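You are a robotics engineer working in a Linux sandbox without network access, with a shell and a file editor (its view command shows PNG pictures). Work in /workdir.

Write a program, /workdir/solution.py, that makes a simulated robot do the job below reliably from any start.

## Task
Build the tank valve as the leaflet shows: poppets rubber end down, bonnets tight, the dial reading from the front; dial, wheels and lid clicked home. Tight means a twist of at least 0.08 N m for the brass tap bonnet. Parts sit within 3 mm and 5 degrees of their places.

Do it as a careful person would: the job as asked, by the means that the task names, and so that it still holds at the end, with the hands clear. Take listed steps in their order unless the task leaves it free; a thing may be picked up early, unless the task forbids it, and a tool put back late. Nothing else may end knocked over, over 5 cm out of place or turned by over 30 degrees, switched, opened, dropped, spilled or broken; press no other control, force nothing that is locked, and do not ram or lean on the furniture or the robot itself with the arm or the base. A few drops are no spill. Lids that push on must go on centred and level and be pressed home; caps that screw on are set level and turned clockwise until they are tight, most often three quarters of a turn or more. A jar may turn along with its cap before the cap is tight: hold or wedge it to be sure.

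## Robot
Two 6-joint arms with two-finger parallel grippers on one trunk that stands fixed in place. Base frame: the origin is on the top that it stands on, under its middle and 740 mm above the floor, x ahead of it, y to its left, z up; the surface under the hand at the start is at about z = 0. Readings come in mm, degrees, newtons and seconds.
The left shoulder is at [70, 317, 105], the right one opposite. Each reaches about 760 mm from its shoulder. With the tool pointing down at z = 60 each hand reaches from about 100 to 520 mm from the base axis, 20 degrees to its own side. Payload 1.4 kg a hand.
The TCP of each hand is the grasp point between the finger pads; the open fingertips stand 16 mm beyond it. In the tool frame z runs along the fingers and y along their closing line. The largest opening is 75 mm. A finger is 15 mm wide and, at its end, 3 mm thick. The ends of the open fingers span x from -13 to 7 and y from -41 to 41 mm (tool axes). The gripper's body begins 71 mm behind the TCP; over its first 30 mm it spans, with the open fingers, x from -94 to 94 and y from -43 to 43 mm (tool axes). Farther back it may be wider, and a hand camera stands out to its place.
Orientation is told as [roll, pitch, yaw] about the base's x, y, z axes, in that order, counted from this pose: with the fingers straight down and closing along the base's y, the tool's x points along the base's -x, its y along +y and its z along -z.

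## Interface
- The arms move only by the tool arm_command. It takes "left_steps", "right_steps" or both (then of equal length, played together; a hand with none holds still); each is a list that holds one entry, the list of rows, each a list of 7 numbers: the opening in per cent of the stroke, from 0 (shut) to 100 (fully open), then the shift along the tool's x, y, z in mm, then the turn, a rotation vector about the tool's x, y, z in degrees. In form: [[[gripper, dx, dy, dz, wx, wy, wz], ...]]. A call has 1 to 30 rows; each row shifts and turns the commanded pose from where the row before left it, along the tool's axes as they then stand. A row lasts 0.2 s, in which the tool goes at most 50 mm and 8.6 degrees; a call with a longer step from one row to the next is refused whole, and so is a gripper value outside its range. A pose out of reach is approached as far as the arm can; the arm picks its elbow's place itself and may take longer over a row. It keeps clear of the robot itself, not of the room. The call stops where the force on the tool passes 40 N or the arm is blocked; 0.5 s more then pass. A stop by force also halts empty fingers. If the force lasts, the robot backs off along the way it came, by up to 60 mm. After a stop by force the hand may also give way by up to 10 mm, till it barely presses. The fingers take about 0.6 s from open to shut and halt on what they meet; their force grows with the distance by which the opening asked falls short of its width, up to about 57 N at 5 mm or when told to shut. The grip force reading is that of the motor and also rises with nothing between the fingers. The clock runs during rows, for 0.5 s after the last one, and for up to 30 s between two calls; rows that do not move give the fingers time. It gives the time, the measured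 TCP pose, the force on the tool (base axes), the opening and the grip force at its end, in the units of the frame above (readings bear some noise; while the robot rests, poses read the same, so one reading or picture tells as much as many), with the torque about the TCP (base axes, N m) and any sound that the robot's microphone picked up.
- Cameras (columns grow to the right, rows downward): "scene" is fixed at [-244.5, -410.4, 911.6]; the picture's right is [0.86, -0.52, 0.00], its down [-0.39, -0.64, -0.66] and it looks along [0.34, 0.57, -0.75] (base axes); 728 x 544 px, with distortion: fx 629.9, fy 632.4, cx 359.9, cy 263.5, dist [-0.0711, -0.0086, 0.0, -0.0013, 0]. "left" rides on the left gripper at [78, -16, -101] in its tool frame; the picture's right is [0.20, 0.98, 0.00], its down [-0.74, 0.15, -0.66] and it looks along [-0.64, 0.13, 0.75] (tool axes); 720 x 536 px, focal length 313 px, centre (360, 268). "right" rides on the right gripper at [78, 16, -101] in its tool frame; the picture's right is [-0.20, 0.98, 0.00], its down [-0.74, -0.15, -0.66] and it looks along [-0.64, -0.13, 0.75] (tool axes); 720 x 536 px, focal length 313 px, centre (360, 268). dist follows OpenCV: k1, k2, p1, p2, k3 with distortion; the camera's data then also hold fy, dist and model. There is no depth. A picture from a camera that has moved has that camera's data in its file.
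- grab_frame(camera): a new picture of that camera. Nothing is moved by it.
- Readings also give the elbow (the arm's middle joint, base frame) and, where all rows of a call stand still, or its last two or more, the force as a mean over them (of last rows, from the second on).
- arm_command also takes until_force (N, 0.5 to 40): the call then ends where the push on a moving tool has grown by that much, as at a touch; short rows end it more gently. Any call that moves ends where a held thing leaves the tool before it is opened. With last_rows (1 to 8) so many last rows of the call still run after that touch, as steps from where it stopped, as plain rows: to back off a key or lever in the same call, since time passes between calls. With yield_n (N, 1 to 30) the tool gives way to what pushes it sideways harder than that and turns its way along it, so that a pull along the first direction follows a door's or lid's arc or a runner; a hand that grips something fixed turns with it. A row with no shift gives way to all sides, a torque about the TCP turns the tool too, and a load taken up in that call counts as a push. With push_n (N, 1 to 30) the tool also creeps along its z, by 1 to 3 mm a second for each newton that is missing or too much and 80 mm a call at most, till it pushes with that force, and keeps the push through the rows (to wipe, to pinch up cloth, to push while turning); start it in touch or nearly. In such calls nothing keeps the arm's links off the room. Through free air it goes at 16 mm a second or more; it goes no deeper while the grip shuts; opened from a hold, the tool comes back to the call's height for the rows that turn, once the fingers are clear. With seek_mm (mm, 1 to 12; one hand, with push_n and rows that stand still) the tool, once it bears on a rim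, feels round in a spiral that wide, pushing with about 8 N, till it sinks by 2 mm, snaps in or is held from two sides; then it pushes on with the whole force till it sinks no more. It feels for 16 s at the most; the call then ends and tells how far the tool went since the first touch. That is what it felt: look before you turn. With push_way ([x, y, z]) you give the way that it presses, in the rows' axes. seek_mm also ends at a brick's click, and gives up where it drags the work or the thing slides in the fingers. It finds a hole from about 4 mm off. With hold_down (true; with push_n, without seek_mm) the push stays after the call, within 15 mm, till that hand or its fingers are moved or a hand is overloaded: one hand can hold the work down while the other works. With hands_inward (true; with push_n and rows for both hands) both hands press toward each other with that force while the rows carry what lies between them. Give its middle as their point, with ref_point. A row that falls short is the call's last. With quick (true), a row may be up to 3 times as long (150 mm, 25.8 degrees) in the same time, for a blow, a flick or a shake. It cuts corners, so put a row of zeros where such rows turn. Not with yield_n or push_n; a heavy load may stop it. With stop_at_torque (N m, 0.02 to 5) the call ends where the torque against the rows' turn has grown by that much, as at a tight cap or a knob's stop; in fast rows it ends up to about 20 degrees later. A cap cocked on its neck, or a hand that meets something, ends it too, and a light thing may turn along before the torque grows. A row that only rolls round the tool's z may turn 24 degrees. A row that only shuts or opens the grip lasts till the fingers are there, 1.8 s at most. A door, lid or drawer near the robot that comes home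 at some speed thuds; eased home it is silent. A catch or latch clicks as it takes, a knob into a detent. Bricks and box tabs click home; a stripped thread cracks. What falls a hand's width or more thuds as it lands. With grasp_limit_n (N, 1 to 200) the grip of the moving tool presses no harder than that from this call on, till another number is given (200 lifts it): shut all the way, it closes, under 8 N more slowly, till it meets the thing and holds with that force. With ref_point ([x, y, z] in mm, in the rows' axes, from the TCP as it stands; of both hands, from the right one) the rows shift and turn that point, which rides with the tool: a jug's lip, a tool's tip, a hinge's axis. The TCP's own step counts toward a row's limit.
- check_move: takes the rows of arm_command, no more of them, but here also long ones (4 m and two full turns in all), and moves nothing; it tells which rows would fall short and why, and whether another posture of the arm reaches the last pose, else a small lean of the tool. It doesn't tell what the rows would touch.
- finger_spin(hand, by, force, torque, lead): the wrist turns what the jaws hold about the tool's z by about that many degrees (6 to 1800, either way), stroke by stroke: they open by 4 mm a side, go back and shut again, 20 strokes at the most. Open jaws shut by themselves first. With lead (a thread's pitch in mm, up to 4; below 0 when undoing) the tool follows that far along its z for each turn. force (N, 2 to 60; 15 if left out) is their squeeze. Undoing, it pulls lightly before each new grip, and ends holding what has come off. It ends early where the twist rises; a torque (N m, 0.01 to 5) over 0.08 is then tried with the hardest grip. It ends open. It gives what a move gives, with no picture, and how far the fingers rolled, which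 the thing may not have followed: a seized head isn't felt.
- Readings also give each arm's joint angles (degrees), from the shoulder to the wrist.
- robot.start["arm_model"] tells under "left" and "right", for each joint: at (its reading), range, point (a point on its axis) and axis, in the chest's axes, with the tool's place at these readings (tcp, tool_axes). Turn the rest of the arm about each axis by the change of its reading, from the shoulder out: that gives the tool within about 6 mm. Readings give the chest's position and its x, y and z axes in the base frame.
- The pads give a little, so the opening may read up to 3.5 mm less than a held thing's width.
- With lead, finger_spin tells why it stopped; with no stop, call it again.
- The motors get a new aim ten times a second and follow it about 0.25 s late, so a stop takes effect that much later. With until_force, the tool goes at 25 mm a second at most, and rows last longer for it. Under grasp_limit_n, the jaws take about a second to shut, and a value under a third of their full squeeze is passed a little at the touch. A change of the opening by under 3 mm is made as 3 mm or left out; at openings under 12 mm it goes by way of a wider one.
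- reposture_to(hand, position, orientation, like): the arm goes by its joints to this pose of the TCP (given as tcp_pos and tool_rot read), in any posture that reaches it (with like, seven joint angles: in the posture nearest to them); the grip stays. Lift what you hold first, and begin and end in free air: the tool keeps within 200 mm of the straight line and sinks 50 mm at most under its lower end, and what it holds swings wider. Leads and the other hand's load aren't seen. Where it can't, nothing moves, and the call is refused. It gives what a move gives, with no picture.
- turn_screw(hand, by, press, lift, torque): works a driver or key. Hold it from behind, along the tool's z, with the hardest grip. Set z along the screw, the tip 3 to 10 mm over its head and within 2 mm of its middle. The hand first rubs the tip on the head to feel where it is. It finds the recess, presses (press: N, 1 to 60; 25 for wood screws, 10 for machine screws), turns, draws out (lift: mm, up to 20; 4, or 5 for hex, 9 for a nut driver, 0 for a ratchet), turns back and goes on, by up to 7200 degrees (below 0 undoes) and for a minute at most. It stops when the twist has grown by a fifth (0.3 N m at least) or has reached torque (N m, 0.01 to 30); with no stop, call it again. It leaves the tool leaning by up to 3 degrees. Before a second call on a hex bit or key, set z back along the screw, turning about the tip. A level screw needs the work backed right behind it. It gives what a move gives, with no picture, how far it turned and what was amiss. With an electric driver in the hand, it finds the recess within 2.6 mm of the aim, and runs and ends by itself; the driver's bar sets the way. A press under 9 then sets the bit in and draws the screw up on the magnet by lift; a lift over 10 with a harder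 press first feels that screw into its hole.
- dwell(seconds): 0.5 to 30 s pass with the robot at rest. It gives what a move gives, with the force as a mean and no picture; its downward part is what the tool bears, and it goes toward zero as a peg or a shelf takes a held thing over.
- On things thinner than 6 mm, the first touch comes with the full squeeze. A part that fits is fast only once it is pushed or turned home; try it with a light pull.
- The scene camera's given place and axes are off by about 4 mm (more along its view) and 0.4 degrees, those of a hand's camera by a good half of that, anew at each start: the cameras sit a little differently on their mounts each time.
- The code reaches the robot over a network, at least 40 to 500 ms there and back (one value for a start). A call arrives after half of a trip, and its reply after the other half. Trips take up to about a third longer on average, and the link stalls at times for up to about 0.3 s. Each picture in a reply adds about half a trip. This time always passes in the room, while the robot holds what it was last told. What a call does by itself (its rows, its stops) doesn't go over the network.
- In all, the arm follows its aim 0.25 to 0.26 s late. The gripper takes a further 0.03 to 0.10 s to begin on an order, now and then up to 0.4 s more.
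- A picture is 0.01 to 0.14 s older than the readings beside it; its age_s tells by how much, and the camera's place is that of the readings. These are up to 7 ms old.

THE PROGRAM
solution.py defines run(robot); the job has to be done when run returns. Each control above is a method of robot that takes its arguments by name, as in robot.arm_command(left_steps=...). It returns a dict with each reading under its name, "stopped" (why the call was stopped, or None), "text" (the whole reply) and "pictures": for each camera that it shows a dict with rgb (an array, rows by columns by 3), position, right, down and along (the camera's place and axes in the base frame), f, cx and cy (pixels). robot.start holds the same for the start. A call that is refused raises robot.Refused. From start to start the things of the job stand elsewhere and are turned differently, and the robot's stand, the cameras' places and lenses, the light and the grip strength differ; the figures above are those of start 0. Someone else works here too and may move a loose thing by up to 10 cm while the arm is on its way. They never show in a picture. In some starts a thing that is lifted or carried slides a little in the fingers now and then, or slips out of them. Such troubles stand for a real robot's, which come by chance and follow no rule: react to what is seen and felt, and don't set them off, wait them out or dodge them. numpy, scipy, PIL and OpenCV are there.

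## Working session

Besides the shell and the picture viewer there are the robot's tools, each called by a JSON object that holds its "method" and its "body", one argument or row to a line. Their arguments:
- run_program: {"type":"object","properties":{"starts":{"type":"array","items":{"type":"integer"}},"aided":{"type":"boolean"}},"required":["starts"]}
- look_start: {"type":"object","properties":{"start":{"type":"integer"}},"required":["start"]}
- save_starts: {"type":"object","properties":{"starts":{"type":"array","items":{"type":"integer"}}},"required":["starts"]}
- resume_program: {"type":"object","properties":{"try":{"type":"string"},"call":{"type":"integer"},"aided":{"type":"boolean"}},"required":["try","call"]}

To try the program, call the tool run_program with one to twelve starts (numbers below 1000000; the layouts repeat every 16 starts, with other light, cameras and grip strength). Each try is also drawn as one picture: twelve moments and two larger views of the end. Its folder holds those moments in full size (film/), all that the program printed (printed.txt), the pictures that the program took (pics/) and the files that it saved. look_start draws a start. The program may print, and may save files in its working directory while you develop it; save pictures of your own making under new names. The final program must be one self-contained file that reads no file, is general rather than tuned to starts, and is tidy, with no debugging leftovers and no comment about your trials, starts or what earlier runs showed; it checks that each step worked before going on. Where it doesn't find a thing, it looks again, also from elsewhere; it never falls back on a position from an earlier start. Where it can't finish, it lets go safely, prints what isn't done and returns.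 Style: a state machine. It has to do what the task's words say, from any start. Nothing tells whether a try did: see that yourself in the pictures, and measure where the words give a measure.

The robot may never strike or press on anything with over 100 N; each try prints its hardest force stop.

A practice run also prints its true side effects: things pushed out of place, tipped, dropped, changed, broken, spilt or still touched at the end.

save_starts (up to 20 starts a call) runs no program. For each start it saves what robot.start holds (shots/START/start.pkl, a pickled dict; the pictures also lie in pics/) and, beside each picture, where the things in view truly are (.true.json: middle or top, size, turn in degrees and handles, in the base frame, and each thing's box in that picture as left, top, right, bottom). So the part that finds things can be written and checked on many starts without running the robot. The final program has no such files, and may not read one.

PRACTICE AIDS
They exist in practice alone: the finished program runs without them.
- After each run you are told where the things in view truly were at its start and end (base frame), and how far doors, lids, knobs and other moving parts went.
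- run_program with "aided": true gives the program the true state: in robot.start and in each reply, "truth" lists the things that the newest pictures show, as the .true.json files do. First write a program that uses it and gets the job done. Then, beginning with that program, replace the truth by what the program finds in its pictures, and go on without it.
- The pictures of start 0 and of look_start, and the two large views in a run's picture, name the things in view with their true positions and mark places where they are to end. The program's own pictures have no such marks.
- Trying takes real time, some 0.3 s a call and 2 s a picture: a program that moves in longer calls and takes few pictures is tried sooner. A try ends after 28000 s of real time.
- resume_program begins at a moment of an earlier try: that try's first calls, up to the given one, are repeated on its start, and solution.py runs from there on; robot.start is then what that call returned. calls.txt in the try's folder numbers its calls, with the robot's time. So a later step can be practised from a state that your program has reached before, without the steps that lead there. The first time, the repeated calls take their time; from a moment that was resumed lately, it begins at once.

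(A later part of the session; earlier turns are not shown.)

```bash
cd /workdir; cat src/i_plan.py
```

```text
# --------------------------------------------------------------------------------------
# Choosing the arm and the grip for a part, and a stop on the bench where one grip won't do.
# --------------------------------------------------------------------------------------

LIFT = 45.0         # a part is taken from this far above, and lifted as far
PLAY = 22.0         # by so much the fingers stand wider than a part before they take it
LET_GO = 9.0        # and by so much when they let go of it, or where there is no room for more
HAND_LIFT = 25.0    # an empty hand comes down on a part in its place from this far above
STOP_COST, NARROW_COST = 15.0, 20.0


@dataclass
class Move:
    arm: Arm
    thing: Thing
    grip: Grip
    start: np.ndarray   # the thing's pose when it is taken, turned so as to suit the grip
    goal: np.ndarray    # and when it is let go
    final: bool         # whether that is its place on the valve
    cost: float


def cheapest(moves):
    return min((move for move in moves if move and move.cost < np.inf), key=lambda move: move.cost, default=None)


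def upright_enough(tools):
    return (tools[:, 2, 2] < -0.35) & (np.abs(tools[:, 2, 1]) < 0.6)


def squeeze_cost(gaps):
    return np.where(gaps > 0.8, 12 / np.maximum(gaps, 0.8) ** 1.5, np.inf)


def strain(arm, tools, lift):
    """The cost of holding the tool at each pose and lifting it from there; inf if out of reach."""
    costs = np.full(len(tools), np.inf)
    sound = np.flatnonzero(upright_enough(tools))
    if len(sound):
        tools = tools[sound]
        sight = -tools[:, 2, :3] @ unit((-78, 0, 125))
        out = np.linalg.norm(tools[:, :2, 3] - foot(arm.side)[:2, 3], axis=1)
        costs[sound] = (40 * np.maximum(0.65 - sight, 0) ** 2 + 50 * tools[:, 2, 1] ** 2
                        + (np.maximum(175 - out, 0) / 15) ** 2)
        for height in (0, lift):
            joints = arm.joints_for(withdrawn(tools, height))
            room, stretch = joint_room(joints), np.maximum(BENT_ELBOW - joints[:, 2], 0)
            costs[sound] += np.where(room > 3, (np.maximum(14 - room, 0) / 9) ** 2 + (stretch / 4) ** 2, np.inf)
    return costs


class Planner:
    def __init__(self, bench):
        self.bench = bench
        self.failed = []    # arms and poses of their tools that came to nothing

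    def misgivings(self, arm, tools):
        """The cost of trying again what has come to nothing."""
        times = sum(np.exp(-np.sum(((tools - tool)[..., :3, :] / (0.6, 0.6, 0.6, 40)) ** 2, axis=(-2, -1)))
                    for other, tool in self.failed if other is arm)
        return 6 * times * (1 + times)

    def access(self, arm, poses, grips, play, lift, skip=()):
        """The cost of having a hand at a thing, by the thing's pose and the grip."""
        tools = (poses[:, None] @ np.array([grip.tool for grip in grips])).reshape(-1, 4, 4)
        widths = np.tile(np.minimum([grip.width + play for grip in grips], STROKE), len(poses))
        costs = strain(arm, tools, lift)
        for width in np.unique(widths[np.isfinite(costs)]):
            chosen = np.flatnonzero(np.isfinite(costs) & (widths == width))
            _, first, same = np.unique(tools[chosen].round(2).reshape(-1, 16) + 0.0, axis=0,
                                       return_index=True, return_inverse=True)
            gaps = np.full(len(first), FAR)
            for height in (0, 0.3 * lift, lift):
                clear = np.flatnonzero(gaps > 0)
                for some in np.array_split(clear, len(clear) // 400 + 1) if len(clear) else ():
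                    joints = arm.joints_for(withdrawn(tools[chosen[first[some]]], height))
                    gaps[some] = np.min([gaps[some], *self.bench.room(arm, joints, width, skip, alone=True)], axis=0)
            costs[chosen] += squeeze_cost(gaps[same.ravel()])
        return (costs + self.misgivings(arm, tools)).reshape(len(poses), -1)

    def picks(self, arm, thing):
        """The costs of taking a thing, by its turn and the grip. The camera should see it from above it."""
        grips, poses = thing.kind.grips, thing.pose @ thing.turns
        costs = self.access(arm, poses, grips, PLAY, LIFT)
        if costs.min() > NARROW_COST:
            costs = np.minimum(costs, self.access(arm, poses, grips, LET_GO, LIFT) + NARROW_COST)
        costs += [grip.cost for grip in grips]
        turns, usable = np.nonzero(costs < np.inf)
        if len(usable):
            tools = poses[turns] @ np.array([grips[index].tool for index in usable])
            eyes = (withdrawn(tools, LIFT) @ arm.mount)[:, :3, 3]
            sights = np.linspace(thing.middle, eyes, 20, axis=1)[:, 3:]
            gaps = self.bench.gaps(np.concatenate([sights, np.zeros_like(sights[..., :1])], axis=2), [thing])
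            costs[turns, usable] += np.interp(gaps, (3, 10), (40, 0))
        return costs

    def opening(self, move):
        """How wide the fingers are to stand before they take the thing."""
        wide, narrow = (self.access(move.arm, move.start[None], [move.grip], play, LIFT) for play in (PLAY, LET_GO))
        return min(move.grip.width + (LET_GO if narrow + NARROW_COST < wide else PLAY), STROKE)

    def drops(self, arm, thing, goals, grips, lift, final):
        """The costs of leaving a thing, by the goal and the grip. A part goes in best under an upright hand."""
        costs = [25 * (1 + grip.spot[2, 2]) if grip.cost < ROUGH else np.inf for grip in grips] if final else 0
        return self.access(arm, goals, grips, LET_GO, lift, [thing]) + costs

    def move_to(self, thing, picks, goals, lift, final):
        """The best move of a thing to one of the goals, if there is any."""
        moves = []
        for arm, costs in zip(self.bench.arms, picks):
            usable = np.flatnonzero(costs.min(axis=0) < np.inf)
            if len(usable):
                grips, costs = [thing.kind.grips[index] for index in usable], costs[:, usable]
                totals = self.drops(arm, thing, goals, grips, lift, final) + costs.min(axis=0)
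                goal, grip = np.unravel_index(totals.argmin(), totals.shape)
                start = thing.pose @ thing.turns[costs[:, grip].argmin()]
                moves.append(Move(arm, thing, grips[grip], start, goals[goal], final,
                                  totals.min() + apart(thing.pose, goals[goal]) / 200))
        return cheapest(moves)

    def stops(self, thing, rests):
        """Poses in which a thing could be put down, and the rest that each of them has."""
        found = [(flat(*spot, 0, yaw) @ rest, index) for spot in self.bench.free_spots(thing)
                 for index, rest in enumerate(rests) for yaw in range(0, 360, 30)]
        stops, ways = np.array([stop for stop, _ in found]).reshape(-1, 4, 4), np.array([way for _, way in found], int)
        skin = thing.kind.shape.skin
        clear = self.bench.gaps(place_balls(stops, np.c_[skin, np.ones(len(skin))]), [thing]) > 15
        return stops[clear], ways[clear]

    def holds(self, kind, stops, ways):
        """The rough costs of having a hand at a thing on the open bench, by arm, stop and grip."""
        own = np.array([grip.tool for grip in kind.grips])
        costs = np.full((len(self.bench.arms), len(stops), len(own)), np.inf)
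        for way in np.unique(ways):
            placed = place_balls(kind.rests[way] @ own, gripper_balls(1, 30))
            low = squeeze_cost((placed[..., 2] - placed[..., 3]).min(axis=1))
            usable = np.flatnonzero(np.isfinite(low) & upright_enough(kind.rests[way] @ own))
            tools = stops[ways == way, None] @ own[usable]
            for each, arm in zip(costs, self.bench.arms):
                strains = strain(arm, tools.reshape(-1, 4, 4), LIFT).reshape(tools.shape[:2])
                each[np.ix_(ways == way, usable)] = low[usable] + strains
        return costs

    def stopover(self, thing, picks, goals, lift):
        """The best move to a free spot on the bench from which the thing gets to a goal, in some more moves."""
        kind, arms = thing.kind, self.bench.arms
        stops, ways = self.stops(thing, kind.rests[:1] if thing.upright else kind.rests)
        if not len(stops):
            return None
        holds = self.holds(kind, stops, ways)
        takes = holds + [grip.cost for grip in kind.grips]
        last = np.array([self.drops(arm, thing, goals, kind.grips, lift, True).min(axis=0) for arm in arms])
        barred = np.where((ways > 0) & (kind is DIAL), np.inf, 0)
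        values = STOP_COST + barred + (takes + last[:, None]).min(axis=(0, 2))
        for _ in range(3):
            onward = (holds + values[:, None]).min(axis=1)
            values = np.minimum(values, STOP_COST + (takes + onward[:, None]).min(axis=(0, 2)))
        totals = (holds + np.min(picks, axis=1)[:, None]).min(axis=(0, 2)) + values
        moves = []
        for index in np.argsort(totals)[:min(30, np.isfinite(totals).sum())]:
            if any(move.cost < totals[index] + 6 for move in moves):
                break
            move = self.move_to(thing, picks, stops[index:index + 1], LIFT, False)
            if move:
                now, thing.pose = thing.pose, stops[index]
                again = np.min([self.picks(arm, thing) for arm in arms], axis=1)
                move.cost += STOP_COST + np.min(again + np.minimum(onward, last + barred[index]))
                thing.pose = now
                moves.append(move)
        return cheapest(moves)

    def put_down(self, move):
        """The best move that frees a hand of what it holds: to a free spot, or back to where it was."""
        arm, thing = move.arm, move.thing
        stops, ways = self.stops(thing, thing.kind.rests)
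        stops, ways = np.vstack([stops, move.start[None]]), np.r_[ways, 1]
        grips = [move.grip, replace(move.grip, spot=inverse(arm.load.pose) @ arm.load.pinch)]
        costs = (self.access(arm, stops, grips, LET_GO, LIFT, [thing]) + (STOP_COST + 10, 0)
                 + (STOP_COST * (ways > 0) + np.linalg.norm(stops[:, :2, 3] - arm.tool[:2, 3], axis=1) / 100)[:, None])
        stop, grip = np.unravel_index(costs.argmin(), costs.shape) if costs.min() < np.inf else (-1, 0)
        return Move(arm, thing, grips[grip], move.start, stops[stop], False, 0.0)

    def landing(self, move):
        """The tool's pose that sets the held thing down: as level as the hand has room for, if it has slid."""
        arm, held, planned = move.arm, move.arm.load.pose, inverse(move.grip.tool)
        lowest = move.thing.kind.lowest
        for share in (1.0, 0.75, 0.5, 0.25, 0.0):
            tool = move.goal @ inverse(planned @ from_step(share * to_step(inverse(planned) @ held)))
            tool = raised(tool, lowest(move.goal) - lowest(tool @ held))
            joints = arm.joints_for([tool, withdrawn(tool, LIFT)])
            if joint_room(joints).min() > 2 and np.min(self.bench.room(arm, joints, arm.width, [move.thing])) > 0:
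                return tool
        tool = move.goal @ move.grip.tool
        return raised(tool, max(0.0, lowest(move.goal) - lowest(tool @ held)))

    def handle(self, thing, seat, grips, play, sweeps):
        """The best move that has a hand at a part in its place, and turns it by one of the sweeps."""
        moves = []
        for arm, sweep in itertools.product(self.bench.arms, sweeps):
            poses = np.array([seat @ flat(0, 0, 0, yaw) for yaw in np.linspace(0, sweep, round(abs(sweep) / 15) + 1)])
            costs = self.access(arm, poses, grips, play, HAND_LIFT, [thing]).max(axis=0)
            costs += [4 * grip.cost for grip in grips]
            moves.append(Move(arm, thing, grips[costs.argmin()], seat, seat @ flat(0, 0, 0, sweep), True,
                              costs.min() + 10 * sweeps.index(sweep)))
        return cheapest(moves)

    def rescue(self, step, later_steps):
        """A move that brings a part for a later step out of a place where this step would shut it in."""
        placed = Thing(step.kind, step.seat(self.bench.base(step).pose, step.home), True)
        for later in later_steps:
            for thing in self.bench.find(later.kind):
                picks = [self.picks(arm, thing) for arm in self.bench.arms]
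                self.bench.things.append(placed)
                shut_in = np.min([self.picks(arm, thing) for arm in self.bench.arms]) > np.min(picks) + ROUGH
                self.bench.things.pop()
                move = shut_in and self.stopover(thing, picks, later.goals(placed.pose), later.lift)
                if move:
                    return move
        return None

    def plan(self, step, things):
        """The best next move for a step, with one of the things that would do for it."""
        goals = step.goals(self.bench.base(step).pose)
        picks = {thing: [self.picks(arm, thing) for arm in self.bench.arms] for thing in things}
        direct = cheapest(self.move_to(thing, picks[thing], goals, step.lift, True)
                          for thing in things if thing.upright or thing.kind is not DIAL)
        if direct and direct.cost < 25:
            return direct
        return cheapest([direct] + [self.stopover(thing, picks[thing], goals, step.lift) for thing in things])
```

```bash
cd /workdir; cat src/k_job.py
```

```text
# --------------------------------------------------------------------------------------
# The job, as a state machine. Each state is a method that returns the next state.
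# --------------------------------------------------------------------------------------

State = enum.Enum("State", "FIND_VALVE CALIBRATE SURVEY PLAN APPROACH GRASP CARRY SET_DOWN INSERT "
                           "RELEASE CHECK SCREW PRESS ALIGN RECOVER FINISH END")

TIGHT, PITCH = 0.2, 1.25    # N m that a bonnet is turned to, and mm that it sinks in a turn
MOST_TURNS = 6
HOVER = 3.0                 # a part is lined up this far over what it goes into
MOST_SETBACKS, MOST_MOVES, MOST_LOOKS = 24, 40, 48      # for one step
MOST_TOUCHES = 4            # tries at making a placed part fast and true


class Job:
    def __init__(self, robot):
        self.robot = robot
        self.arms = [Arm(robot, "left"), Arm(robot, "right")]
        self.bench = Bench(self.arms)
        self.eyes, self.planner = Eyes(self.bench), Planner(self.bench)
        self.spotter = Spotter(self.bench, self.eyes)
        self.calibration = self.search = None
        self.first_views = []               # those of the valve that the arms were calibrated by
        self.steps = list(LEAFLET_STEPS)    # those that are still to be done
        self.arm = self.arms[0]             # the one that is at work
        self.move = None                    # the one that is under way
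        self.placed = None                  # a part that is on the valve, but not yet checked
        self.fast = False                   # whether that part has clicked, or is tight
        self.setbacks = self.moves = self.looks = self.touches = 0

    def run(self):
        state = State.FIND_VALVE
        while state is not State.END:
            try:
                state = getattr(self, state.name.lower())()
            except (Setback, self.robot.Refused, ValueError) as trouble:    # ValueError: an unsolvable pose or fit
                print("Setback:", trouble)
                self.setbacks += 1
                state = (State.RECOVER if self.setbacks <= MOST_SETBACKS + 3 else
                         State.FINISH if self.setbacks <= MOST_SETBACKS + 6 else State.END)
        print("Not done: " + ", ".join(step.title for step in self.steps) if self.steps else "The valve is built.")

    @property
    def step(self):
        return self.steps[0]

    def park(self, arm):
        if np.abs(arm.joints - PARKED).max() > 8:
            self.bench.travel(arm, PARKED)

    def go(self, arm, joints):
        """Move an arm, with the other one out of the way."""
        for other in self.arms:
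            if other is not arm:
                self.park(other)
        self.arm = arm
        self.bench.travel(arm, np.ravel(joints))

    def look_from_elsewhere(self, arm, point, tried, room=20):
        """A picture of a point, from joint angles unlike those tried so far."""
        options = np.zeros((0, 6))
        for distances in ((180, 290), (290, 400), (400, 560)):
            if len(options) < 25:
                options = np.vstack([options, self.bench.vantages(arm, point, distances, room=room, alone=True)])
        if not len(options):
            raise Setback(f"the {arm.name} hand cannot get a view of that place")
        tried.append(max(options, key=lambda option: min([route_length(option, [old]) for old in tried], default=0)
                         - 0.25 * route_length(arm.joints, [option])))
        arm.opening = 15
        self.go(arm, tried[-1])
        return arm.look()

    def overview(self):
        return View(self.robot.grab_frame(camera="scene")["pictures"]["scene"])

    # Getting to know the bench --------------------------------------------------------

    def find_valve(self):
        views = [View(self.robot.start["pictures"]["scene"])]
        for arm in self.arms:
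            if arm.opening == STROKE:
                arm.find_fingers()
            arm.opening = 15
            self.bench.travel(arm, PARKED + (35 * (self.setbacks % 3), 0, 0, 0, 0, 0))
        views.append(self.overview())
        fit = max(map(find_valve, views), key=lambda fit: fit.quality)
        if fit.quality < 0.5:
            fit = max((find_valve(arm.look(), (20, 20, 20, 5, 5, 8)) for arm in self.arms), key=lambda fit: fit.quality)
        if fit.quality < 0.5:
            raise Setback("the valve is not to be seen")
        valve = self.bench.valve = Thing(VALVE, flat(*fit.pose[:2, 3], 0, yaw_of(fit.pose)), True)
        fit = max((find_leaflet(view, valve.pose) for view in views), key=lambda fit: fit.quality)
        self.bench.things += [valve, Thing(LEAFLET, flat(*fit.pose[:2, 3], 0, yaw_of(fit.pose)), True)]
        self.calibration = Calibration(self.arms, valve)
        return State.CALIBRATE

    def calibrate(self):
        valve = self.bench.valve
        for arm in self.arms:
            tried = [joints for joints, *_ in arm.sightings]
            while len(arm.sightings) < 7:
                if len(tried) > len(arm.sightings) + 4:
                    raise Setback(f"the {arm.name} hand's camera does not see the valve")
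                view = self.look_from_elsewhere(arm, carry(valve.pose, (0, 0, 55)), tried,
                                                45 if len(arm.sightings) < 3 else 20)
                fit = see_valve(view, valve.pose)
                if fit.quality > 0.58:
                    self.calibration.add(arm, view, fit)
                    self.first_views.append((arm, view))
                view.maps.clear()
        self.search = Search(self.bench, valve.middle, [(480, 1.0)])
        for arm, view in self.first_views:
            view.camera = arm.frames(view.joints)[-1][0] @ arm.mount
        self.first_views.sort(key=lambda each: each[1].camera[2, 3])
        while self.first_views:
            self.take_in(self.first_views.pop()[1])
        self.take_in(self.overview())
        return State.SURVEY

    def take_in(self, view):
        """Learn what a picture tells of the loose things."""
        for thing in self.spotter.review(view):
            self.miss(thing)
        self.search.looked(view, self.spotter.discover(view))

    def miss(self, thing, fallen=False):
        """Begin a search for a thing that is not where it was."""
        if thing in self.bench.things:
            self.bench.things.remove(thing)
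        if fallen:
            self.spotter.upset.add(thing.kind)
            self.spotter.fallen.add(thing.kind)
        self.search = Search(self.bench, thing.middle, [(130, 1.0), (260, 0.2), (600, 0.04)],
                             thing.kind in self.spotter.fallen)
        self.looks = 0

    def survey(self):
        missing = set(self.bench.missing()) - {BLOCK}
        if self.placed or not missing or self.looks >= MOST_LOOKS / 3 and self.bench.find(self.step.kind):
            return State.PLAN
        if self.looks >= MOST_LOOKS:
            print(f"The {self.step.title} is nowhere to be seen.")
            return State.FINISH
        self.looks += 1
        if self.looks == 8:
            self.spotter.upset |= missing
        if self.looks == MOST_LOOKS // 2:
            self.spotter.fallen |= missing
            self.search = Search(self.bench, self.bench.valve.middle, [(130, 2.0), (600, 1.0)], True)
        arm, joints = self.search.next_look()
        arm.opening = 15
        self.go(arm, joints)
        if self.looks % 4 == 0:
            self.take_in(self.overview())
        self.take_in(arm.look())
        return State.SURVEY

    # Fetching a part ------------------------------------------------------------------

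    def plan(self):
        self.moves += 1
        if self.moves > MOST_MOVES:
            return State.FINISH
        if self.placed:
            return State.CHECK
        early = self.step.kind is HOUSING and self.moves < MOST_MOVES / 3
        self.move = (early and self.planner.rescue(self.step, self.steps[1:])
                     or self.planner.plan(self.step, self.bench.find(self.step.kind)))
        if self.move is None:
            for thing in self.bench.find(self.step.kind):
                self.miss(thing)
            raise Setback(f"no arm can bring the {self.step.title} to its place")
        return State.APPROACH

    def hover(self):
        """Bring the open fingers over the thing that is to be taken."""
        arm, move = self.move.arm, self.move
        arm.opening = self.planner.opening(move)
        self.go(arm, arm.joints_for(withdrawn(move.thing.pose @ move.grip.tool, LIFT)))

    def approach(self):
        arm, thing, grip, start = self.move.arm, self.move.thing, self.move.grip, self.move.start
        thing.pose = start
        self.hover()
        poor_sight = arm.camera[2, 3] < 2 * thing.middle[2] + 15 or self.planner.misgivings(arm, start @ grip.tool) > 20
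        view = self.look_from_elsewhere(arm, thing.middle, []) if poor_sight else arm.look()
        there = self.spotter.confirm(thing, view)
        gone = self.spotter.review(view, skip=thing) + [thing] * (not there)
        change = to_step(inverse(start @ grip.spot) @ thing.pose @ grip.spot)
        if not gone and norm(change[:3]) < 8 and norm(change[3:]) < 7:
            if poor_sight:
                self.hover()
            return State.GRASP
        self.planner.failed.append((arm, start @ grip.tool))
        self.move, thing.pose = None, first_of(at_rest(thing.kind, thing.pose), thing.pose)
        for each in gone:
            self.miss(each)
        if gone:
            self.take_in(view)
        return State.SURVEY

    def grasp(self):
        arm, thing, grip = self.arm, self.move.thing, self.move.grip
        tool = thing.pose @ grip.tool
        arm.glide(withdrawn(tool, 25))
        if not arm.glide(tool, 5, until_force=12):
            arm.settle(tool, (0, 0, FINGERTIP), 1.2, 3)
        if arm.short_of(tool) > 4:
            raise Setback(f"the fingers did not get down to the {thing.kind.name}")
        held = inverse(arm.tool) @ thing.pose
        arm.set_fingers(0, grasp_limit_n=thing.kind.squeeze)
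        if not grip.width - 4.5 < arm.width < grip.width + 3.5 or arm.width < 0.7:
            self.spotter.misgrips += [thing.middle] * (arm.width < 0.7)
            self.spotter.upset.add(thing.kind)
            raise Setback(f"the fingers did not close on the {thing.kind.name}")
        held = shifted(held, (0, -(held @ grip.spot)[1, 3], 0))
        arm.load = Load(thing, grip, held, held, arm.width)
        arm.rise(LIFT, 10)
        self.see_load(arm.look(), aside=1.0)
        self.check_hold()
        arm.load.taken = arm.load.pose
        return State.CARRY

    def see_load(self, view, aside=0.3):
        """See how the held part sits in the fingers."""
        load, fit = self.arm.load, self.eyes.fit_load(self.arm, view, aside)
        if fit.quality > POOR_FIT:
            load.thing.pose = faced(load.thing.kind, view, fit.pose)
            load.pose = inverse(self.arm.tool) @ load.thing.pose

    def check_hold(self):
        """A part that has slid much on its way to the valve has to be taken anew."""
        shift, tilt = self.arm.load.slide
        if self.move.final and (shift > 4.5 or tilt > 12):
            raise Setback(f"the {self.move.thing.kind.name} has slid in the fingers")

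    def carry(self):
        arm, move = self.arm, self.move
        if move.final:
            self.go(arm, arm.joints_for(raised(move.goal, self.step.lift) @ inverse(arm.load.pose)))
            return State.INSERT
        self.go(arm, arm.joints_for(withdrawn(self.planner.landing(move), LIFT)))
        return State.SET_DOWN

    def let_go(self, lift):
        arm, load = self.arm, self.arm.load
        arm.load = self.move = None
        arm.relax()
        load.thing.pose = arm.tool @ load.pose
        arm.set_fingers(load.grip.width + LET_GO)
        arm.rise(lift)

    def set_down(self):
        arm, thing = self.arm, self.move.thing
        self.see_load(arm.look())
        tool = self.planner.landing(self.move)
        arm.glide(raised(tool, 10), 5, until_force=12)
        arm.settle(raised(tool, 7), (0, 0, FINGERTIP), 2.0, 1)
        for force in (5, 9):
            arm.glide(raised(tool, -5), 2, until_force=force)
            if arm.tool[2, 3] < tool[2, 3] + 2:
                break
        if arm.tool[2, 3] > tool[2, 3] + 7:
            raise Setback(f"the {thing.kind.name} does not get down to the bench there")
        self.spotter.upset.add(thing.kind)
        self.let_go(LIFT)
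        thing.pose = first_of(at_rest(thing.kind, thing.pose), thing.pose)
        return State.SURVEY

    # Putting it in --------------------------------------------------------------------

    def see_base(self, view):
        base = self.bench.base(self.step)
        return self.eyes.fit(base, [view], base.pose, slack_about(pose((0, 0, 70)), (2, 2, 2, 0.4, 0.4, 0.6))).pose

    def sight_seat(self):
        """Look at the held part and at its base. Returns the part's pose at height zero over its place."""
        view = self.arm.look()
        self.see_load(view)
        return self.step.seat(self.see_base(view), 0, self.move.goal)

    def insert(self):
        def tool_at(level):
            return seat @ pose(UP * level) @ inverse(load.pose)

        def height():
            return (inverse(seat) @ arm.tool @ load.pose)[2, 3]

        arm, step, load = self.arm, self.step, self.arm.load
        seat, arm.clicked = self.sight_seat(), False
        self.check_hold()
        entered = max(step.mouth - 3, step.release + 1)
        for level in np.arange(step.clear, step.mouth + HOVER + 10, -25):
            arm.settle(tool_at(level), load.pose[:3, 3], 2.5, 1)
        for attempt in range(5):
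            arm.glide(tool_at(step.mouth + HOVER), 5, until_force=10)
            seat = self.sight_seat()
            self.check_hold()
            if attempt > 1:     # sight alone has not led to the hole: aim a little aside
                asides = ring(0.3 * attempt, 0, corners=3, phase=yaw_of(inverse(seat) @ arm.tool))
                seat = seat @ pose(asides[attempt % 3])
            arm.settle(tool_at(step.mouth + HOVER - 1), load.pose[:3, 3], 0.5)
            arm.glide(tool_at(entered - 2), 2, until_force=7)
            seat = self.sight_seat()
            if height() > entered and arm.tool[2, 2] < -0.77:   # a hand that leans more slides off as it feels round
                arm.seek(5)
                seat = self.sight_seat()
            for force in (7, 10, 14):
                if step.release + 2 < height() < entered:
                    arm.glide(tool_at(step.release - force / 2.5), 2, until_force=force)
                    arm.relax()
            if step.press and height() < entered:
                arm.press(step.press)
            if not arm.clicked and height() > step.release + 1:
                seat = self.sight_seat()
            if arm.clicked and step.press or height() < step.release + (1 if step.press else 2):
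                return State.RELEASE
            arm.glide(raised(arm.tool, step.mouth + HOVER + 10 - height()), 4)
            seat = self.sight_seat()
        raise Setback(f"the {step.title} does not go in")

    def release(self):
        step, thing, like = self.step, self.move.thing, self.move.goal
        self.placed, self.touches, thing.seated = thing, 0, True
        try:
            self.let_go(step.lift)
        finally:
            self.fast = bool(step.press) and self.arm.clicked
            thing.pose = step.seat(self.bench.base(step).pose, step.release if step.kind is BONNET else step.home, like)
        return State.CHECK

    # Making it fast -------------------------------------------------------------------

    def reach_placed(self, grips, play, sweeps=(0,)):
        """Bring a hand over the placed part. Returns the part's axis as it is seen from there."""
        thing, step, base = self.placed, self.step, self.bench.base(self.step)
        seat = step.seat(base.pose, (step.release + step.home) / 2, thing.pose)
        self.touches += 1
        self.move = move = self.planner.handle(thing, seat, grips, play, sweeps)
        if move is None:
            raise Setback(f"no hand gets at the {step.title}")
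        move.arm.opening = move.grip.width + play
        self.go(move.arm, move.arm.joints_for(raised(seat @ move.grip.tool, HAND_LIFT)))
        return self.see_base(move.arm.look()) @ inverse(base.pose) @ seat

    def take_placed(self, tool, squeeze):
        """Bring the open fingers to a pose round the placed part, and close them."""
        arm, width = self.arm, self.move.grip.width
        if arm.short_of(tool) > 4:
            arm.glide(tool, 5, until_force=12)
        if arm.short_of(tool) < 8:
            arm.settle(tool, (0, 0, FINGERTIP), 1.0, 3)
        if arm.short_of(tool) > 4:
            raise Setback(f"the fingers met something beside the {self.step.title}")
        arm.set_fingers(0, grasp_limit_n=squeeze)
        if abs(arm.width - width) > 4.5:
            raise Setback(f"the fingers did not close on the {self.step.title}")

    def leave_placed(self):
        self.arm.rise(HAND_LIFT)
        self.move = None
        return State.CHECK

    def screw(self):
        axis = self.reach_placed([grip for grip in BONNET.grips if grip.width < 23], 12, (-140, -80))
        arm, move = self.arm, self.move
        first, stroke = axis @ move.grip.tool, 20 + yaw_of(inverse(move.start) @ move.goal)
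        for _ in range(round(MOST_TURNS * 360 / abs(stroke))):
            self.take_placed(first, 20)
            if arm.swing(axis, stroke, PITCH, TIGHT / 2):
                arm.set_fingers(0, grasp_limit_n=BONNET.squeeze)
                self.fast = arm.swing(axis, -20, PITCH, TIGHT, 2.0)
            arm.set_fingers(move.grip.width + 12)
            if self.fast:
                break
            arm.swing(axis, yaw_of(first @ inverse(arm.tool)))
        return self.leave_placed()

    def press(self):
        top = self.placed.kind.shape.size[2]
        axis = self.reach_placed(pinches((0, 0, top), 0, range(0, 360, 30), (0,)), 0)
        arm, tool = self.arm, axis @ self.move.grip.tool
        arm.clicked = False
        arm.settle(raised(tool, 6), (0, 0, FINGERTIP), 1.0)
        arm.glide(raised(tool, -4), 2, until_force=7)
        arm.press(self.step.press + 5)
        self.fast = arm.clicked
        return self.leave_placed()

    def align(self):
        error = yaw_of(inverse(self.bench.valve.pose) @ self.placed.pose)
        axis = self.reach_placed([grip for grip in DIAL.grips if grip.cost < 3], 10, (-error,))
        self.take_placed(axis @ self.move.grip.tool, DIAL.squeeze)
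        self.arm.swing(axis, -error, 0, 0.4, 2.0)
        self.arm.set_fingers(self.move.grip.width + 10)
        return self.leave_placed()

    def judge(self, view):
        """What a picture tells of the placed part: its fit, and its step from where it is to end."""
        thing, step, base = self.placed, self.step, self.bench.base(self.step)
        view.camera = base.pose @ inverse(self.see_base(view)) @ view.camera
        fit = self.eyes.fit_seated(thing, view)
        fit.pose = self.spotter.marked(thing, view, fit.pose)
        return fit, to_step(inverse(step.seat(base.pose, step.home, fit.pose)) @ fit.pose)

    def check(self):
        thing, step, tried, fits = self.placed, self.step, [self.arm.joints], []
        for attempt in range(3):
            view = self.look_from_elsewhere(self.arm, thing.middle, tried) if attempt else self.arm.look()
            fit, off = self.judge(view)
            fits.append(fit)
            tilt = angle_between(fit.pose[:3, 2], UP)
            if fit.quality < POOR_FIT or norm(off[:2]) > 2.5 or tilt > 4.5 or off[2] > 8:
                continue
            loose = (step.press or step.kind is BONNET) and (off[2] > 2 or not self.fast)
            if self.touches < MOST_TOUCHES and (loose or step.kind is DIAL and abs(off[5]) > 2):
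                thing.pose = fit.pose
                return State.ALIGN if not loose else State.PRESS if step.press else State.SCREW
            if off[2] < (1 if loose else 2.5) and abs(off[5]) < 5:
                if loose:
                    print(f"The {step.title} is in its place, but was not felt to get fast.")
                thing.pose, self.placed = fit.pose, None
                self.steps.pop(0)
                self.setbacks = self.moves = 0
                self.planner.failed.clear()
                return State.SURVEY if self.steps else State.FINISH
        fit = max(fits, key=lambda fit: fit.quality)
        thing.pose, thing.seated, self.placed = fit.pose, False, None
        self.spotter.upset.add(thing.kind)
        if fit.quality < GOOD_FIT:
            self.miss(thing, fallen=True)
        raise Setback(f"the {step.title} does not sit right")

    # Getting out of trouble -----------------------------------------------------------

    def recover(self):
        arm, move = self.arm, self.move
        if arm.load and arm.slipped:
            move.thing.pose = arm.tool @ arm.load.pose
            if move.final and apart(move.thing.pose, move.goal) < 5 and move.thing.pose[2, 3] < self.step.mouth + 5:
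                return State.RELEASE
            arm.load = None
            self.miss(move.thing, fallen=True)
        elif move:
            self.planner.failed.append((move.arm, (move.goal if arm.load else move.start) @ move.grip.tool))
        if arm.load:
            self.move = self.planner.put_down(move)
            if move.final and apart(arm.tool @ arm.load.pose, move.goal) < 20:
                arm.rise(self.step.clear - (arm.tool @ arm.load.pose)[2, 3])
            return State.CARRY
        self.move = None
        if move and self.bench.room(arm, arm.joints, arm.width)[0][0] < 10:
            arm.set_fingers(max(arm.opening, arm.width + LET_GO, move.grip.width + LET_GO))
            arm.rise(30)
        if self.setbacks >= MOST_SETBACKS or not self.steps:
            return State.FINISH
        return State.SURVEY if self.search else State.CALIBRATE if self.calibration else State.FIND_VALVE

    def finish(self):
        if self.arm.load:
            self.arm.lower()
            self.let_go(LIFT)
        for arm in sorted(self.arms, key=lambda arm: arm.tool[2, 3]):
            self.park(arm)
        return State.END


def run(robot):
    Job(robot).run()
```

```bash
cd /workdir; cat dev/g13.py; cat dev/g12.py; cat src/g_bench.py
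```

```text
"""g13.py layouts... : the planner on a layout with the calibrations of real runs"""
from g6 import *
CAL='/workdir/dev/cals.pkl'
if not os.path.exists(CAL):
    C=[]
    for d in sorted(sum([glob.glob('/workdir/runs/%s_start*'%r) for r in ('025','027','029')],[])):
        job=load_job(sorted(glob.glob(d+'/states/*PLAN.pkl'))[0]); st=int(d.split('start')[1])
        C.append((st,[(a.offsets,a.mount,a.stand) for a in job.arms],job.bench.valve.pose))
    pickle.dump(C,open(CAL,'wb'))
C=pickle.load(open(CAL,'rb'))
def make(st,k):
    b=setup(st); rng=np.random.default_rng(k*100+st); s,cal,vp=C[k]
    sh=vp[:2,3]-setup(s%16).valve.pose[:2,3]
    for t in b.things[1:]:
        t.pose=shifted(pose(t.middle)@flat(0,0,0,rng.normal(0,1.5)*(not t.seated))@pose(-t.middle)@t.pose,np.r_[sh+rng.normal(0,1.5,2),0])
    for arm,c in zip(b.arms,cal): arm.offsets,arm.mount,arm.stand=c
    return b
def go(a):
    st,k=a; b=make(st,k); P=Planner(b); out=[]; only=os.environ.get('ONLY')
    for step in LEAFLET_STEPS:
        if only and not re.search(only,step.title):
            t=b.find(step.kind)[0]; t.pose=step.seat(b.base(step).pose,step.home); t.seated=True
        else: do_step(b,P,step,out)
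    return f'{st}/{k}',[o for o in out if 'NO PLAN' in o or float(o.split('cost')[1].split()[0])>float(os.environ.get('C',999))]
if __name__=='__main__':
    n=int(os.environ.get('N',len(C))); bad=0
    with Pool(2) as p:
        for k,o in p.imap(go,[(int(st),k) for st in sys.argv[1:] or range(16) for k in range(n)]):
            bad+=any('NO PLAN' in l for l in o)
            for l in o: print(k,l[:135],flush=True)
    print('bad',bad,'of',n*len(sys.argv[1:] or range(16)))
from g1 import *
st,seed=int(sys.argv[1]),int(sys.argv[2]); name=sys.argv[3]
b=setup(st); P=Planner(b); out=[]; rng=np.random.default_rng(seed*100+st)
sh=rng.normal(0,2.5,2)
for t in b.things[1:]:
    t.pose=shifted(pose(t.middle)@flat(0,0,0,rng.normal(0,2)*(not t.seated))@pose(-t.middle)@t.pose,np.r_[sh+rng.normal(0,1.5,2),0])
for arm in b.arms: arm.assume(rng.normal(0,1,17)*np.array(Calibration.ARM_SPREAD)*.8,np.array([0,-1.]))
for step in LEAFLET_STEPS:
    if step.title==name: break
    do_step(b,P,step,out)
print('valve',to_step(b.valve.pose))
for t in b.find(step.kind):
  print('thing',to_step(t.pose))
  for arm in b.arms:
    grips,poses=t.kind.grips,t.pose@t.turns
    tools=(poses[:,None]@np.array([g.tool for g in grips])).reshape(-1,4,4); s=strain(arm,tools,LIFT); seen=set(); rows=[]
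    print(arm.name,'offsets',arm.offsets.round(1),'reachable',np.isfinite(s).sum(),'picks',P.picks(arm,t).min())
    for i in np.flatnonzero(np.isfinite(s)):
        g=grips[i%len(grips)]; j=arm.joints_for(tools[i:i+1]); key=tuple(tools[i].round(1).ravel())
        if key in seen: continue
        seen.add(key); G=[b.room(arm,arm.joints_for(withdrawn(tools[i:i+1],h)),g.width+9,alone=True) for h in (0,13,45)]
        *body,tl=arm.frames(j); B=place_balls(tl,gripper_balls(arm.side,round(g.width+9)))[0]
        rows.append((np.min(G),g,tools[i],j[0],np.array(G)[:,:,0].T.round(1).tolist(),B,s[i]))
    rows.sort(key=lambda r:-r[0])
    for m,g,tl,j,G,B,sc in rows[:int(os.environ.get('N',6))]:
        print('   %.1f w'%m,g.width,g.bite,'cost %.0f strain %.0f'%(g.cost,sc),'z',tl[:3,2].round(2),'y',tl[:3,1].round(2),'q',j.round(),G,[(o.kind.name,b.gaps(B[None],[x for x in b.things if x is not o])[0].round(1)) for o in b.things if b.gaps(B[None],[x for x in b.things if x is not o])[0]<4])
# --------------------------------------------------------------------------------------
# What stands on the bench, and ways for the arms that keep clear of it.
# --------------------------------------------------------------------------------------

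PARKED = np.array([0.0, -20, 58, 80, 90, 0])
TALLEST_PART, SMALL_PART = 80.0, 45.0
BENCH_LOW, BENCH_HIGH = (-380.0, -770.0), (440.0, 680.0)    # from the valve; walls are behind and to the right
FAR = 60.0      # gaps wider than this are not told apart


def ball_gaps(balls, others):
    """For each row of balls, the least gap to the others (one set, or a set for each row)."""
    spans = np.linalg.norm(balls[:, :, None, :3] - others[..., None, :, :3], axis=-1)
    return (spans - balls[:, :, None, 3] - others[..., None, :, 3]).min(axis=(1, 2))


class Bench:
    def __init__(self, arms):
        self.arms = arms
        self.things = [Thing(STAND, np.eye(4), seated=True)]
        self.valve = None
        self.ground = []        # places where things have stood
        self.dice = np.random.default_rng(0)

    def find(self, kind, seated=False):
        return [thing for thing in self.things if thing.kind is kind and thing.seated == seated]

    def missing(self):
        return [kind for kind, count in LOOSE_THINGS.items()
                if sum(thing.kind is kind for thing in self.things) < count]

    @property
    def unseen_height(self):
        """Up to here things may stand that are not known."""
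        return TALLEST_PART if HOUSING in self.missing() else SMALL_PART

    def base(self, step):
        return self.find(step.base, seated=True)[0]

    def within(self, points):
        """Which points lie where loose things can be: on the bench, and not behind the leaflet."""
        places = carry(inverse(self.valve.pose), points)[..., :2]
        inside = ((places - 10 > BENCH_LOW) & (places + 10 < BENCH_HIGH)).all(axis=-1)
        for leaflet in self.find(LEAFLET, seated=True):
            x, y, _ = np.moveaxis(carry(inverse(leaflet.pose), points), -1, 0)
            inside &= (x < -95) | (np.abs(y) > 205)
        return inside

    def floor(self, points):
        """The height of the bench, or of the known things on it, under each point."""
        places = np.reshape(points, (-1, 3)) * (1, 1, 0)
        heights = np.zeros(len(places))
        for thing in self.things:
            if thing.kind not in (STAND, LEAFLET) and (thing.seated or thing.kind is BLOCK):
                local, shape = inverse(thing.pose), thing.kind.shape
                near = np.flatnonzero(np.linalg.norm((places - thing.middle)[:, :2], axis=1) < shape.radius)
                for solid in shape.solids:
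                    shares = solid.crossing(carry(local, places[near]), carry(local, thing.middle + UP * 1e5), 0.0)
                    heights[near] = np.maximum(heights[near], shares * 1e5)
        return heights.reshape(np.shape(points)[:-1])

    def carries(self, support, thing):
        """Whether a thing lies on the valve or the block, or against it."""
        gap = support.kind.shape.distance(carry(inverse(support.pose), thing.middle[None]))[0]
        firm = support.kind is BLOCK or support.seated and support.kind is not LEAFLET
        return firm and gap < thing.kind.shape.radius

    def gap(self, point):
        return self.gaps(np.r_[point, 0][None])

    def free_spots(self, thing):
        """Places with room for a thing, within the stretch of bench that things were seen on."""
        anchors = [self.valve.pose[:2, 3]] + [foot(arm.side)[:2, 3] for arm in self.arms]
        outline = ConvexHull(np.array(self.ground + anchors)).equations
        spots = np.array([(x, y, 20.0) for x in range(120, 520, 30) for y in range(-510, 511, 30)])
        spots = spots[(spots[:, :2] @ outline[:, :2].T + outline[:, 2]).max(axis=1) < 0]
        room = np.min([other.kind.shape.distance(carry(inverse(other.pose), spots))
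                       for other in self.things if other is not thing], axis=0)
        room -= thing.kind.shape.size[:2].max() / 2
        found = []
        for index in np.argsort(-room):
            if room[index] > 20 and all(norm(spots[index, :2] - spot) > 65 for spot in found):
                found.append(spots[index, :2])
        return found[:14]

    def gaps(self, balls, skip=()):
        """For each row of balls, the least gap to the things and to the walls."""
        centres, radii = balls[..., :3].reshape(-1, 3), balls[..., 3].ravel()
        gaps = np.full(len(centres), FAR)
        if self.valve:
            x, y, _ = carry(inverse(self.valve.pose), centres).T
            gaps = np.minimum(gaps, np.minimum(BENCH_HIGH[0] - x, y - BENCH_LOW[1]) - radii)
        for thing in self.things:
            if thing in skip:
                continue
            shape, local = thing.kind.shape, carry(inverse(thing.pose), centres)
            near = np.flatnonzero(shape.box_distance(local) - radii < np.minimum(gaps, FAR / 2))
            if len(near):
                gaps[near] = np.minimum(gaps[near], shape.distance(local[near]) - radii[near])
        return gaps.reshape(balls.shape[:-1]).min(axis=-1)

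    def room(self, arm, joints, width, skip=(), load=None, alone=False):
        """For each row of joint angles: the arm's gap to things, and its height over the bench.

        alone: reckon with the other arm parked, wherever it is now.
        """
        *body, tools = arm.frames(joints)
        hand = gripper_balls(arm.side, round(width))
        if load:
            skin, skip = carry(load.pose, load.thing.kind.shape.skin), [load.thing]
            hand = np.vstack([hand, np.c_[skin, np.ones(len(skin))]])
        hand = place_balls(tools, hand)
        body = [place_balls(frames, balls) for frames, balls in zip(body, LINK_BALLS)]
        moving = np.concatenate([hand] + body[1:], axis=1)
        coarse = moving[:, (moving[0, :, 3] > 7) | (np.arange(moving.shape[1]) % 5 == 0)]
        other = next(each for each in self.arms if each is not arm)
        *others, other_tool = other.frames(PARKED if alone else other.joints)
        other_hand = gripper_balls(other.side, round(other.width))
        standing = np.vstack([place_balls(f, balls)[0] for f, balls in zip(others, LINK_BALLS)]
                             + [place_balls(other_tool, other_hand[other_hand[:, 3] > 12][::2])[0]])
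        gaps = [self.gaps(moving, skip), ball_gaps(coarse, standing),
                ball_gaps(hand[:, hand[0, :, 3] > 7], body[0])]
        return np.min(gaps, axis=0), (moving[..., 2] - moving[..., 3]).min(axis=1)

    def risen(self, arm, joints, height):
        """Joint angles that lift the tool to a height, leaning outward as far as that takes."""
        tool = arm.frames(joints)[-1][0]
        if tool[2, 3] >= height:
            return joints
        outward = unit((tool[:3, 3] - foot(arm.side)[:3, 3]) * (1, 1, 0))
        options = arm.joints_for([
            pose(np.r_[tool[:2, 3], height] - outward * pull, turn(np.cross(outward, UP) * lean) @ tool[:3, :3])
            for lean in range(0, 70, 6) for pull in (0, 30, 70)])
        options = options[joint_room(options) > 3]
        return options[np.abs(options - joints).sum(axis=1).argmin()] if len(options) else joints

    def usual_routes(self, arm, goal):
        """Lists of waypoints to a goal: straight, by way of greater heights, and with the arm folded."""
        routes = [[goal]]
        for height in (120, 160, 210, 270):
            first, last = self.risen(arm, arm.joints, height), self.risen(arm, goal, height)
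            routes += [[first, goal], [last, goal], [first, last, goal]]
        for share in (0.3, 0.6, 1.0):
            fold = share * np.array([0, 1, 1, 1, 0.5, 0])
            routes.append([first, first + (PARKED - first) * fold, last + (PARKED - last) * fold, last, goal])
        return routes

    def detour(self, start, goal, free):
        """Waypoints round what is in the way, from random trees that grow from both ends till they meet."""
        trees = [[[start]], [[goal]]]
        lowest, highest = np.min([start, goal, PARKED], axis=0) - 15, np.max([start, goal, PARKED], axis=0) + 15
        for count in range(300):
            target = np.clip(self.dice.uniform(lowest - count / 4, highest + count / 4), JOINT_LOW + 8, JOINT_HIGH - 8)
            for tree in trees[::1 if count % 2 else -1]:
                chain = tree[np.abs([chain[-1] - target for chain in tree]).sum(axis=1).argmin()]
                path = joint_path([chain[-1], target], 2.5)
                clear = np.r_[free(path), False].argmin()
                target = target if clear == len(path) else path[int(0.8 * clear)]
                tree.append(chain + [target])
            if clear == len(path):
                points, route = trees[0][-1] + trees[1][-1][::-1], [start]
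                while route[-1] is not goal:
                    route.append(next((point for point in points[:0:-1]
                                       if free(joint_path([route[-1], point], 2.5)).all()), goal))
                return route[1:]
        return [goal]

    def lowered(self, arm, route, cost):
        """A route brought down as far as that pays, so that a part that slips does not fall far."""
        points = joint_path([arm.joints, *route], 10.0)[1:-1]
        least, indices = cost(points), np.arange(len(points) - 1)
        for (depth, spread), middle in itertools.product(((40, 3), (20, 3), (20, 2), (10, 1)), indices):
            depths = depth * np.maximum(1 - np.abs(indices - middle) / spread, 0)
            tools = shifted(arm.frames(points[:-1])[-1], -np.outer(depths, UP))
            lower = np.vstack([arm.joints_for(tools), points[-1]])
            if joint_room(lower[:-1][depths > 0]).min() > 5 and (price := cost(lower)) < least:
                points, least = lower, price
        return list(points)

    def route(self, arm, goal):
        """Waypoints from where the arm is to the goal, with as much room as is to be had."""
        def room(path):
            gap, height = self.room(arm, path, max(arm.width, arm.opening), load=arm.load)
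            return np.minimum(gap * (0.6 if arm.load else 1.0), height - self.unseen_height), height

        def cost(route):
            gap, height = room(joint_path([arm.joints, *route], 2.0))
            costs = height / 15 if arm.load else 20 * np.maximum(1 - height / TALLEST_PART, 0)
            costs += 35 * np.maximum(1 - gap / wanted, 0) ** 2 + 200 * np.maximum(1 - 3 * gap / wanted, 0)
            return route_length(arm.joints, route) + costs.sum() if gap.min() > least else math.inf

        wanted = 15 if len(arm.sightings) > 2 else 40
        least = min(wanted / 3, room(np.array([arm.joints, goal]))[0].min() - 1.5)
        best = min(self.usual_routes(arm, goal), key=cost)
        if cost(best) == math.inf:
            best = min((self.detour(arm.joints, goal, lambda path: room(path)[0] > least + margin)
                        for margin in (0.2, 0.2, 1.0)), key=cost)
        if cost(best) == math.inf:
            return None
        return self.lowered(arm, best, cost) if arm.load else best

    def travel(self, arm, goal):
        def short_by():
            step = to_step(inverse(arm.tool) @ arm.frames(goal)[-1][0])
            return max(norm(step[:3]), 2 * norm(step[3:]))

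        if joint_room(goal) <= 0:
            raise Setback(f"the {arm.name} arm cannot reach that pose")
        if short_by() < 5:
            return
        waypoints = self.route(arm, goal)
        if waypoints is None:
            raise Setback(f"there is no clear way for the {arm.name} arm")
        stopped = arm.follow(waypoints)
        arm.pause()
        if not stopped and 10 < short_by() < 40:
            stopped = arm.glide(arm.frames(goal)[-1][0], 5, until_force=12)
        if stopped or short_by() > 15:
            raise Setback(f"the {arm.name} arm did not arrive ({stopped})")

    def vantages(self, arm, target, distances, count=1500, room=25.0, alone=False):
        """Rows of joint angles from which the camera looks down on a point, past the fingers."""
        draw = functools.partial(self.dice.uniform, size=count)
        bearing = heading(target - foot(arm.side)[:3, 3])
        tools = (hinges(2, bearing + draw(-30, 30)) @ hinges(1, -draw(-15, 85))
                 @ hinges(0, draw(-40, 40)) @ hinges(2, draw(-115, 115)) @ pose(rotation=DOWNWARD))
        rays = unit(np.c_[draw(-0.15, 0.15), draw(-0.5, -0.38), np.ones(count)])
        spots = carry(arm.mount, rays * draw(*distances)[:, None])
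        tools[:, :3, 3] = target - np.einsum("nij,nj->ni", tools[:, :3, :3], spots)
        joints = arm.joints_for(tools)
        steep = unit((tools @ arm.mount)[:, :3, 3] - target)[:, 2] > 0.55
        joints = joints[steep & (joint_room(joints) > 6) & (joints[:, 2] > BENT_ELBOW)][:120]
        if not len(joints):
            return joints
        gap, height = self.room(arm, joints, max(arm.width, arm.opening), alone=alone)
        return joints[(gap > room) & (height > self.unseen_height + room)]


def route_length(start, waypoints):
    legs = np.abs(np.diff([start, *waypoints], axis=0)) * (1.3, 1.3, 1, 0.7, 0.7, 0.7)
    return float(np.linalg.norm(legs, axis=1).sum())
```

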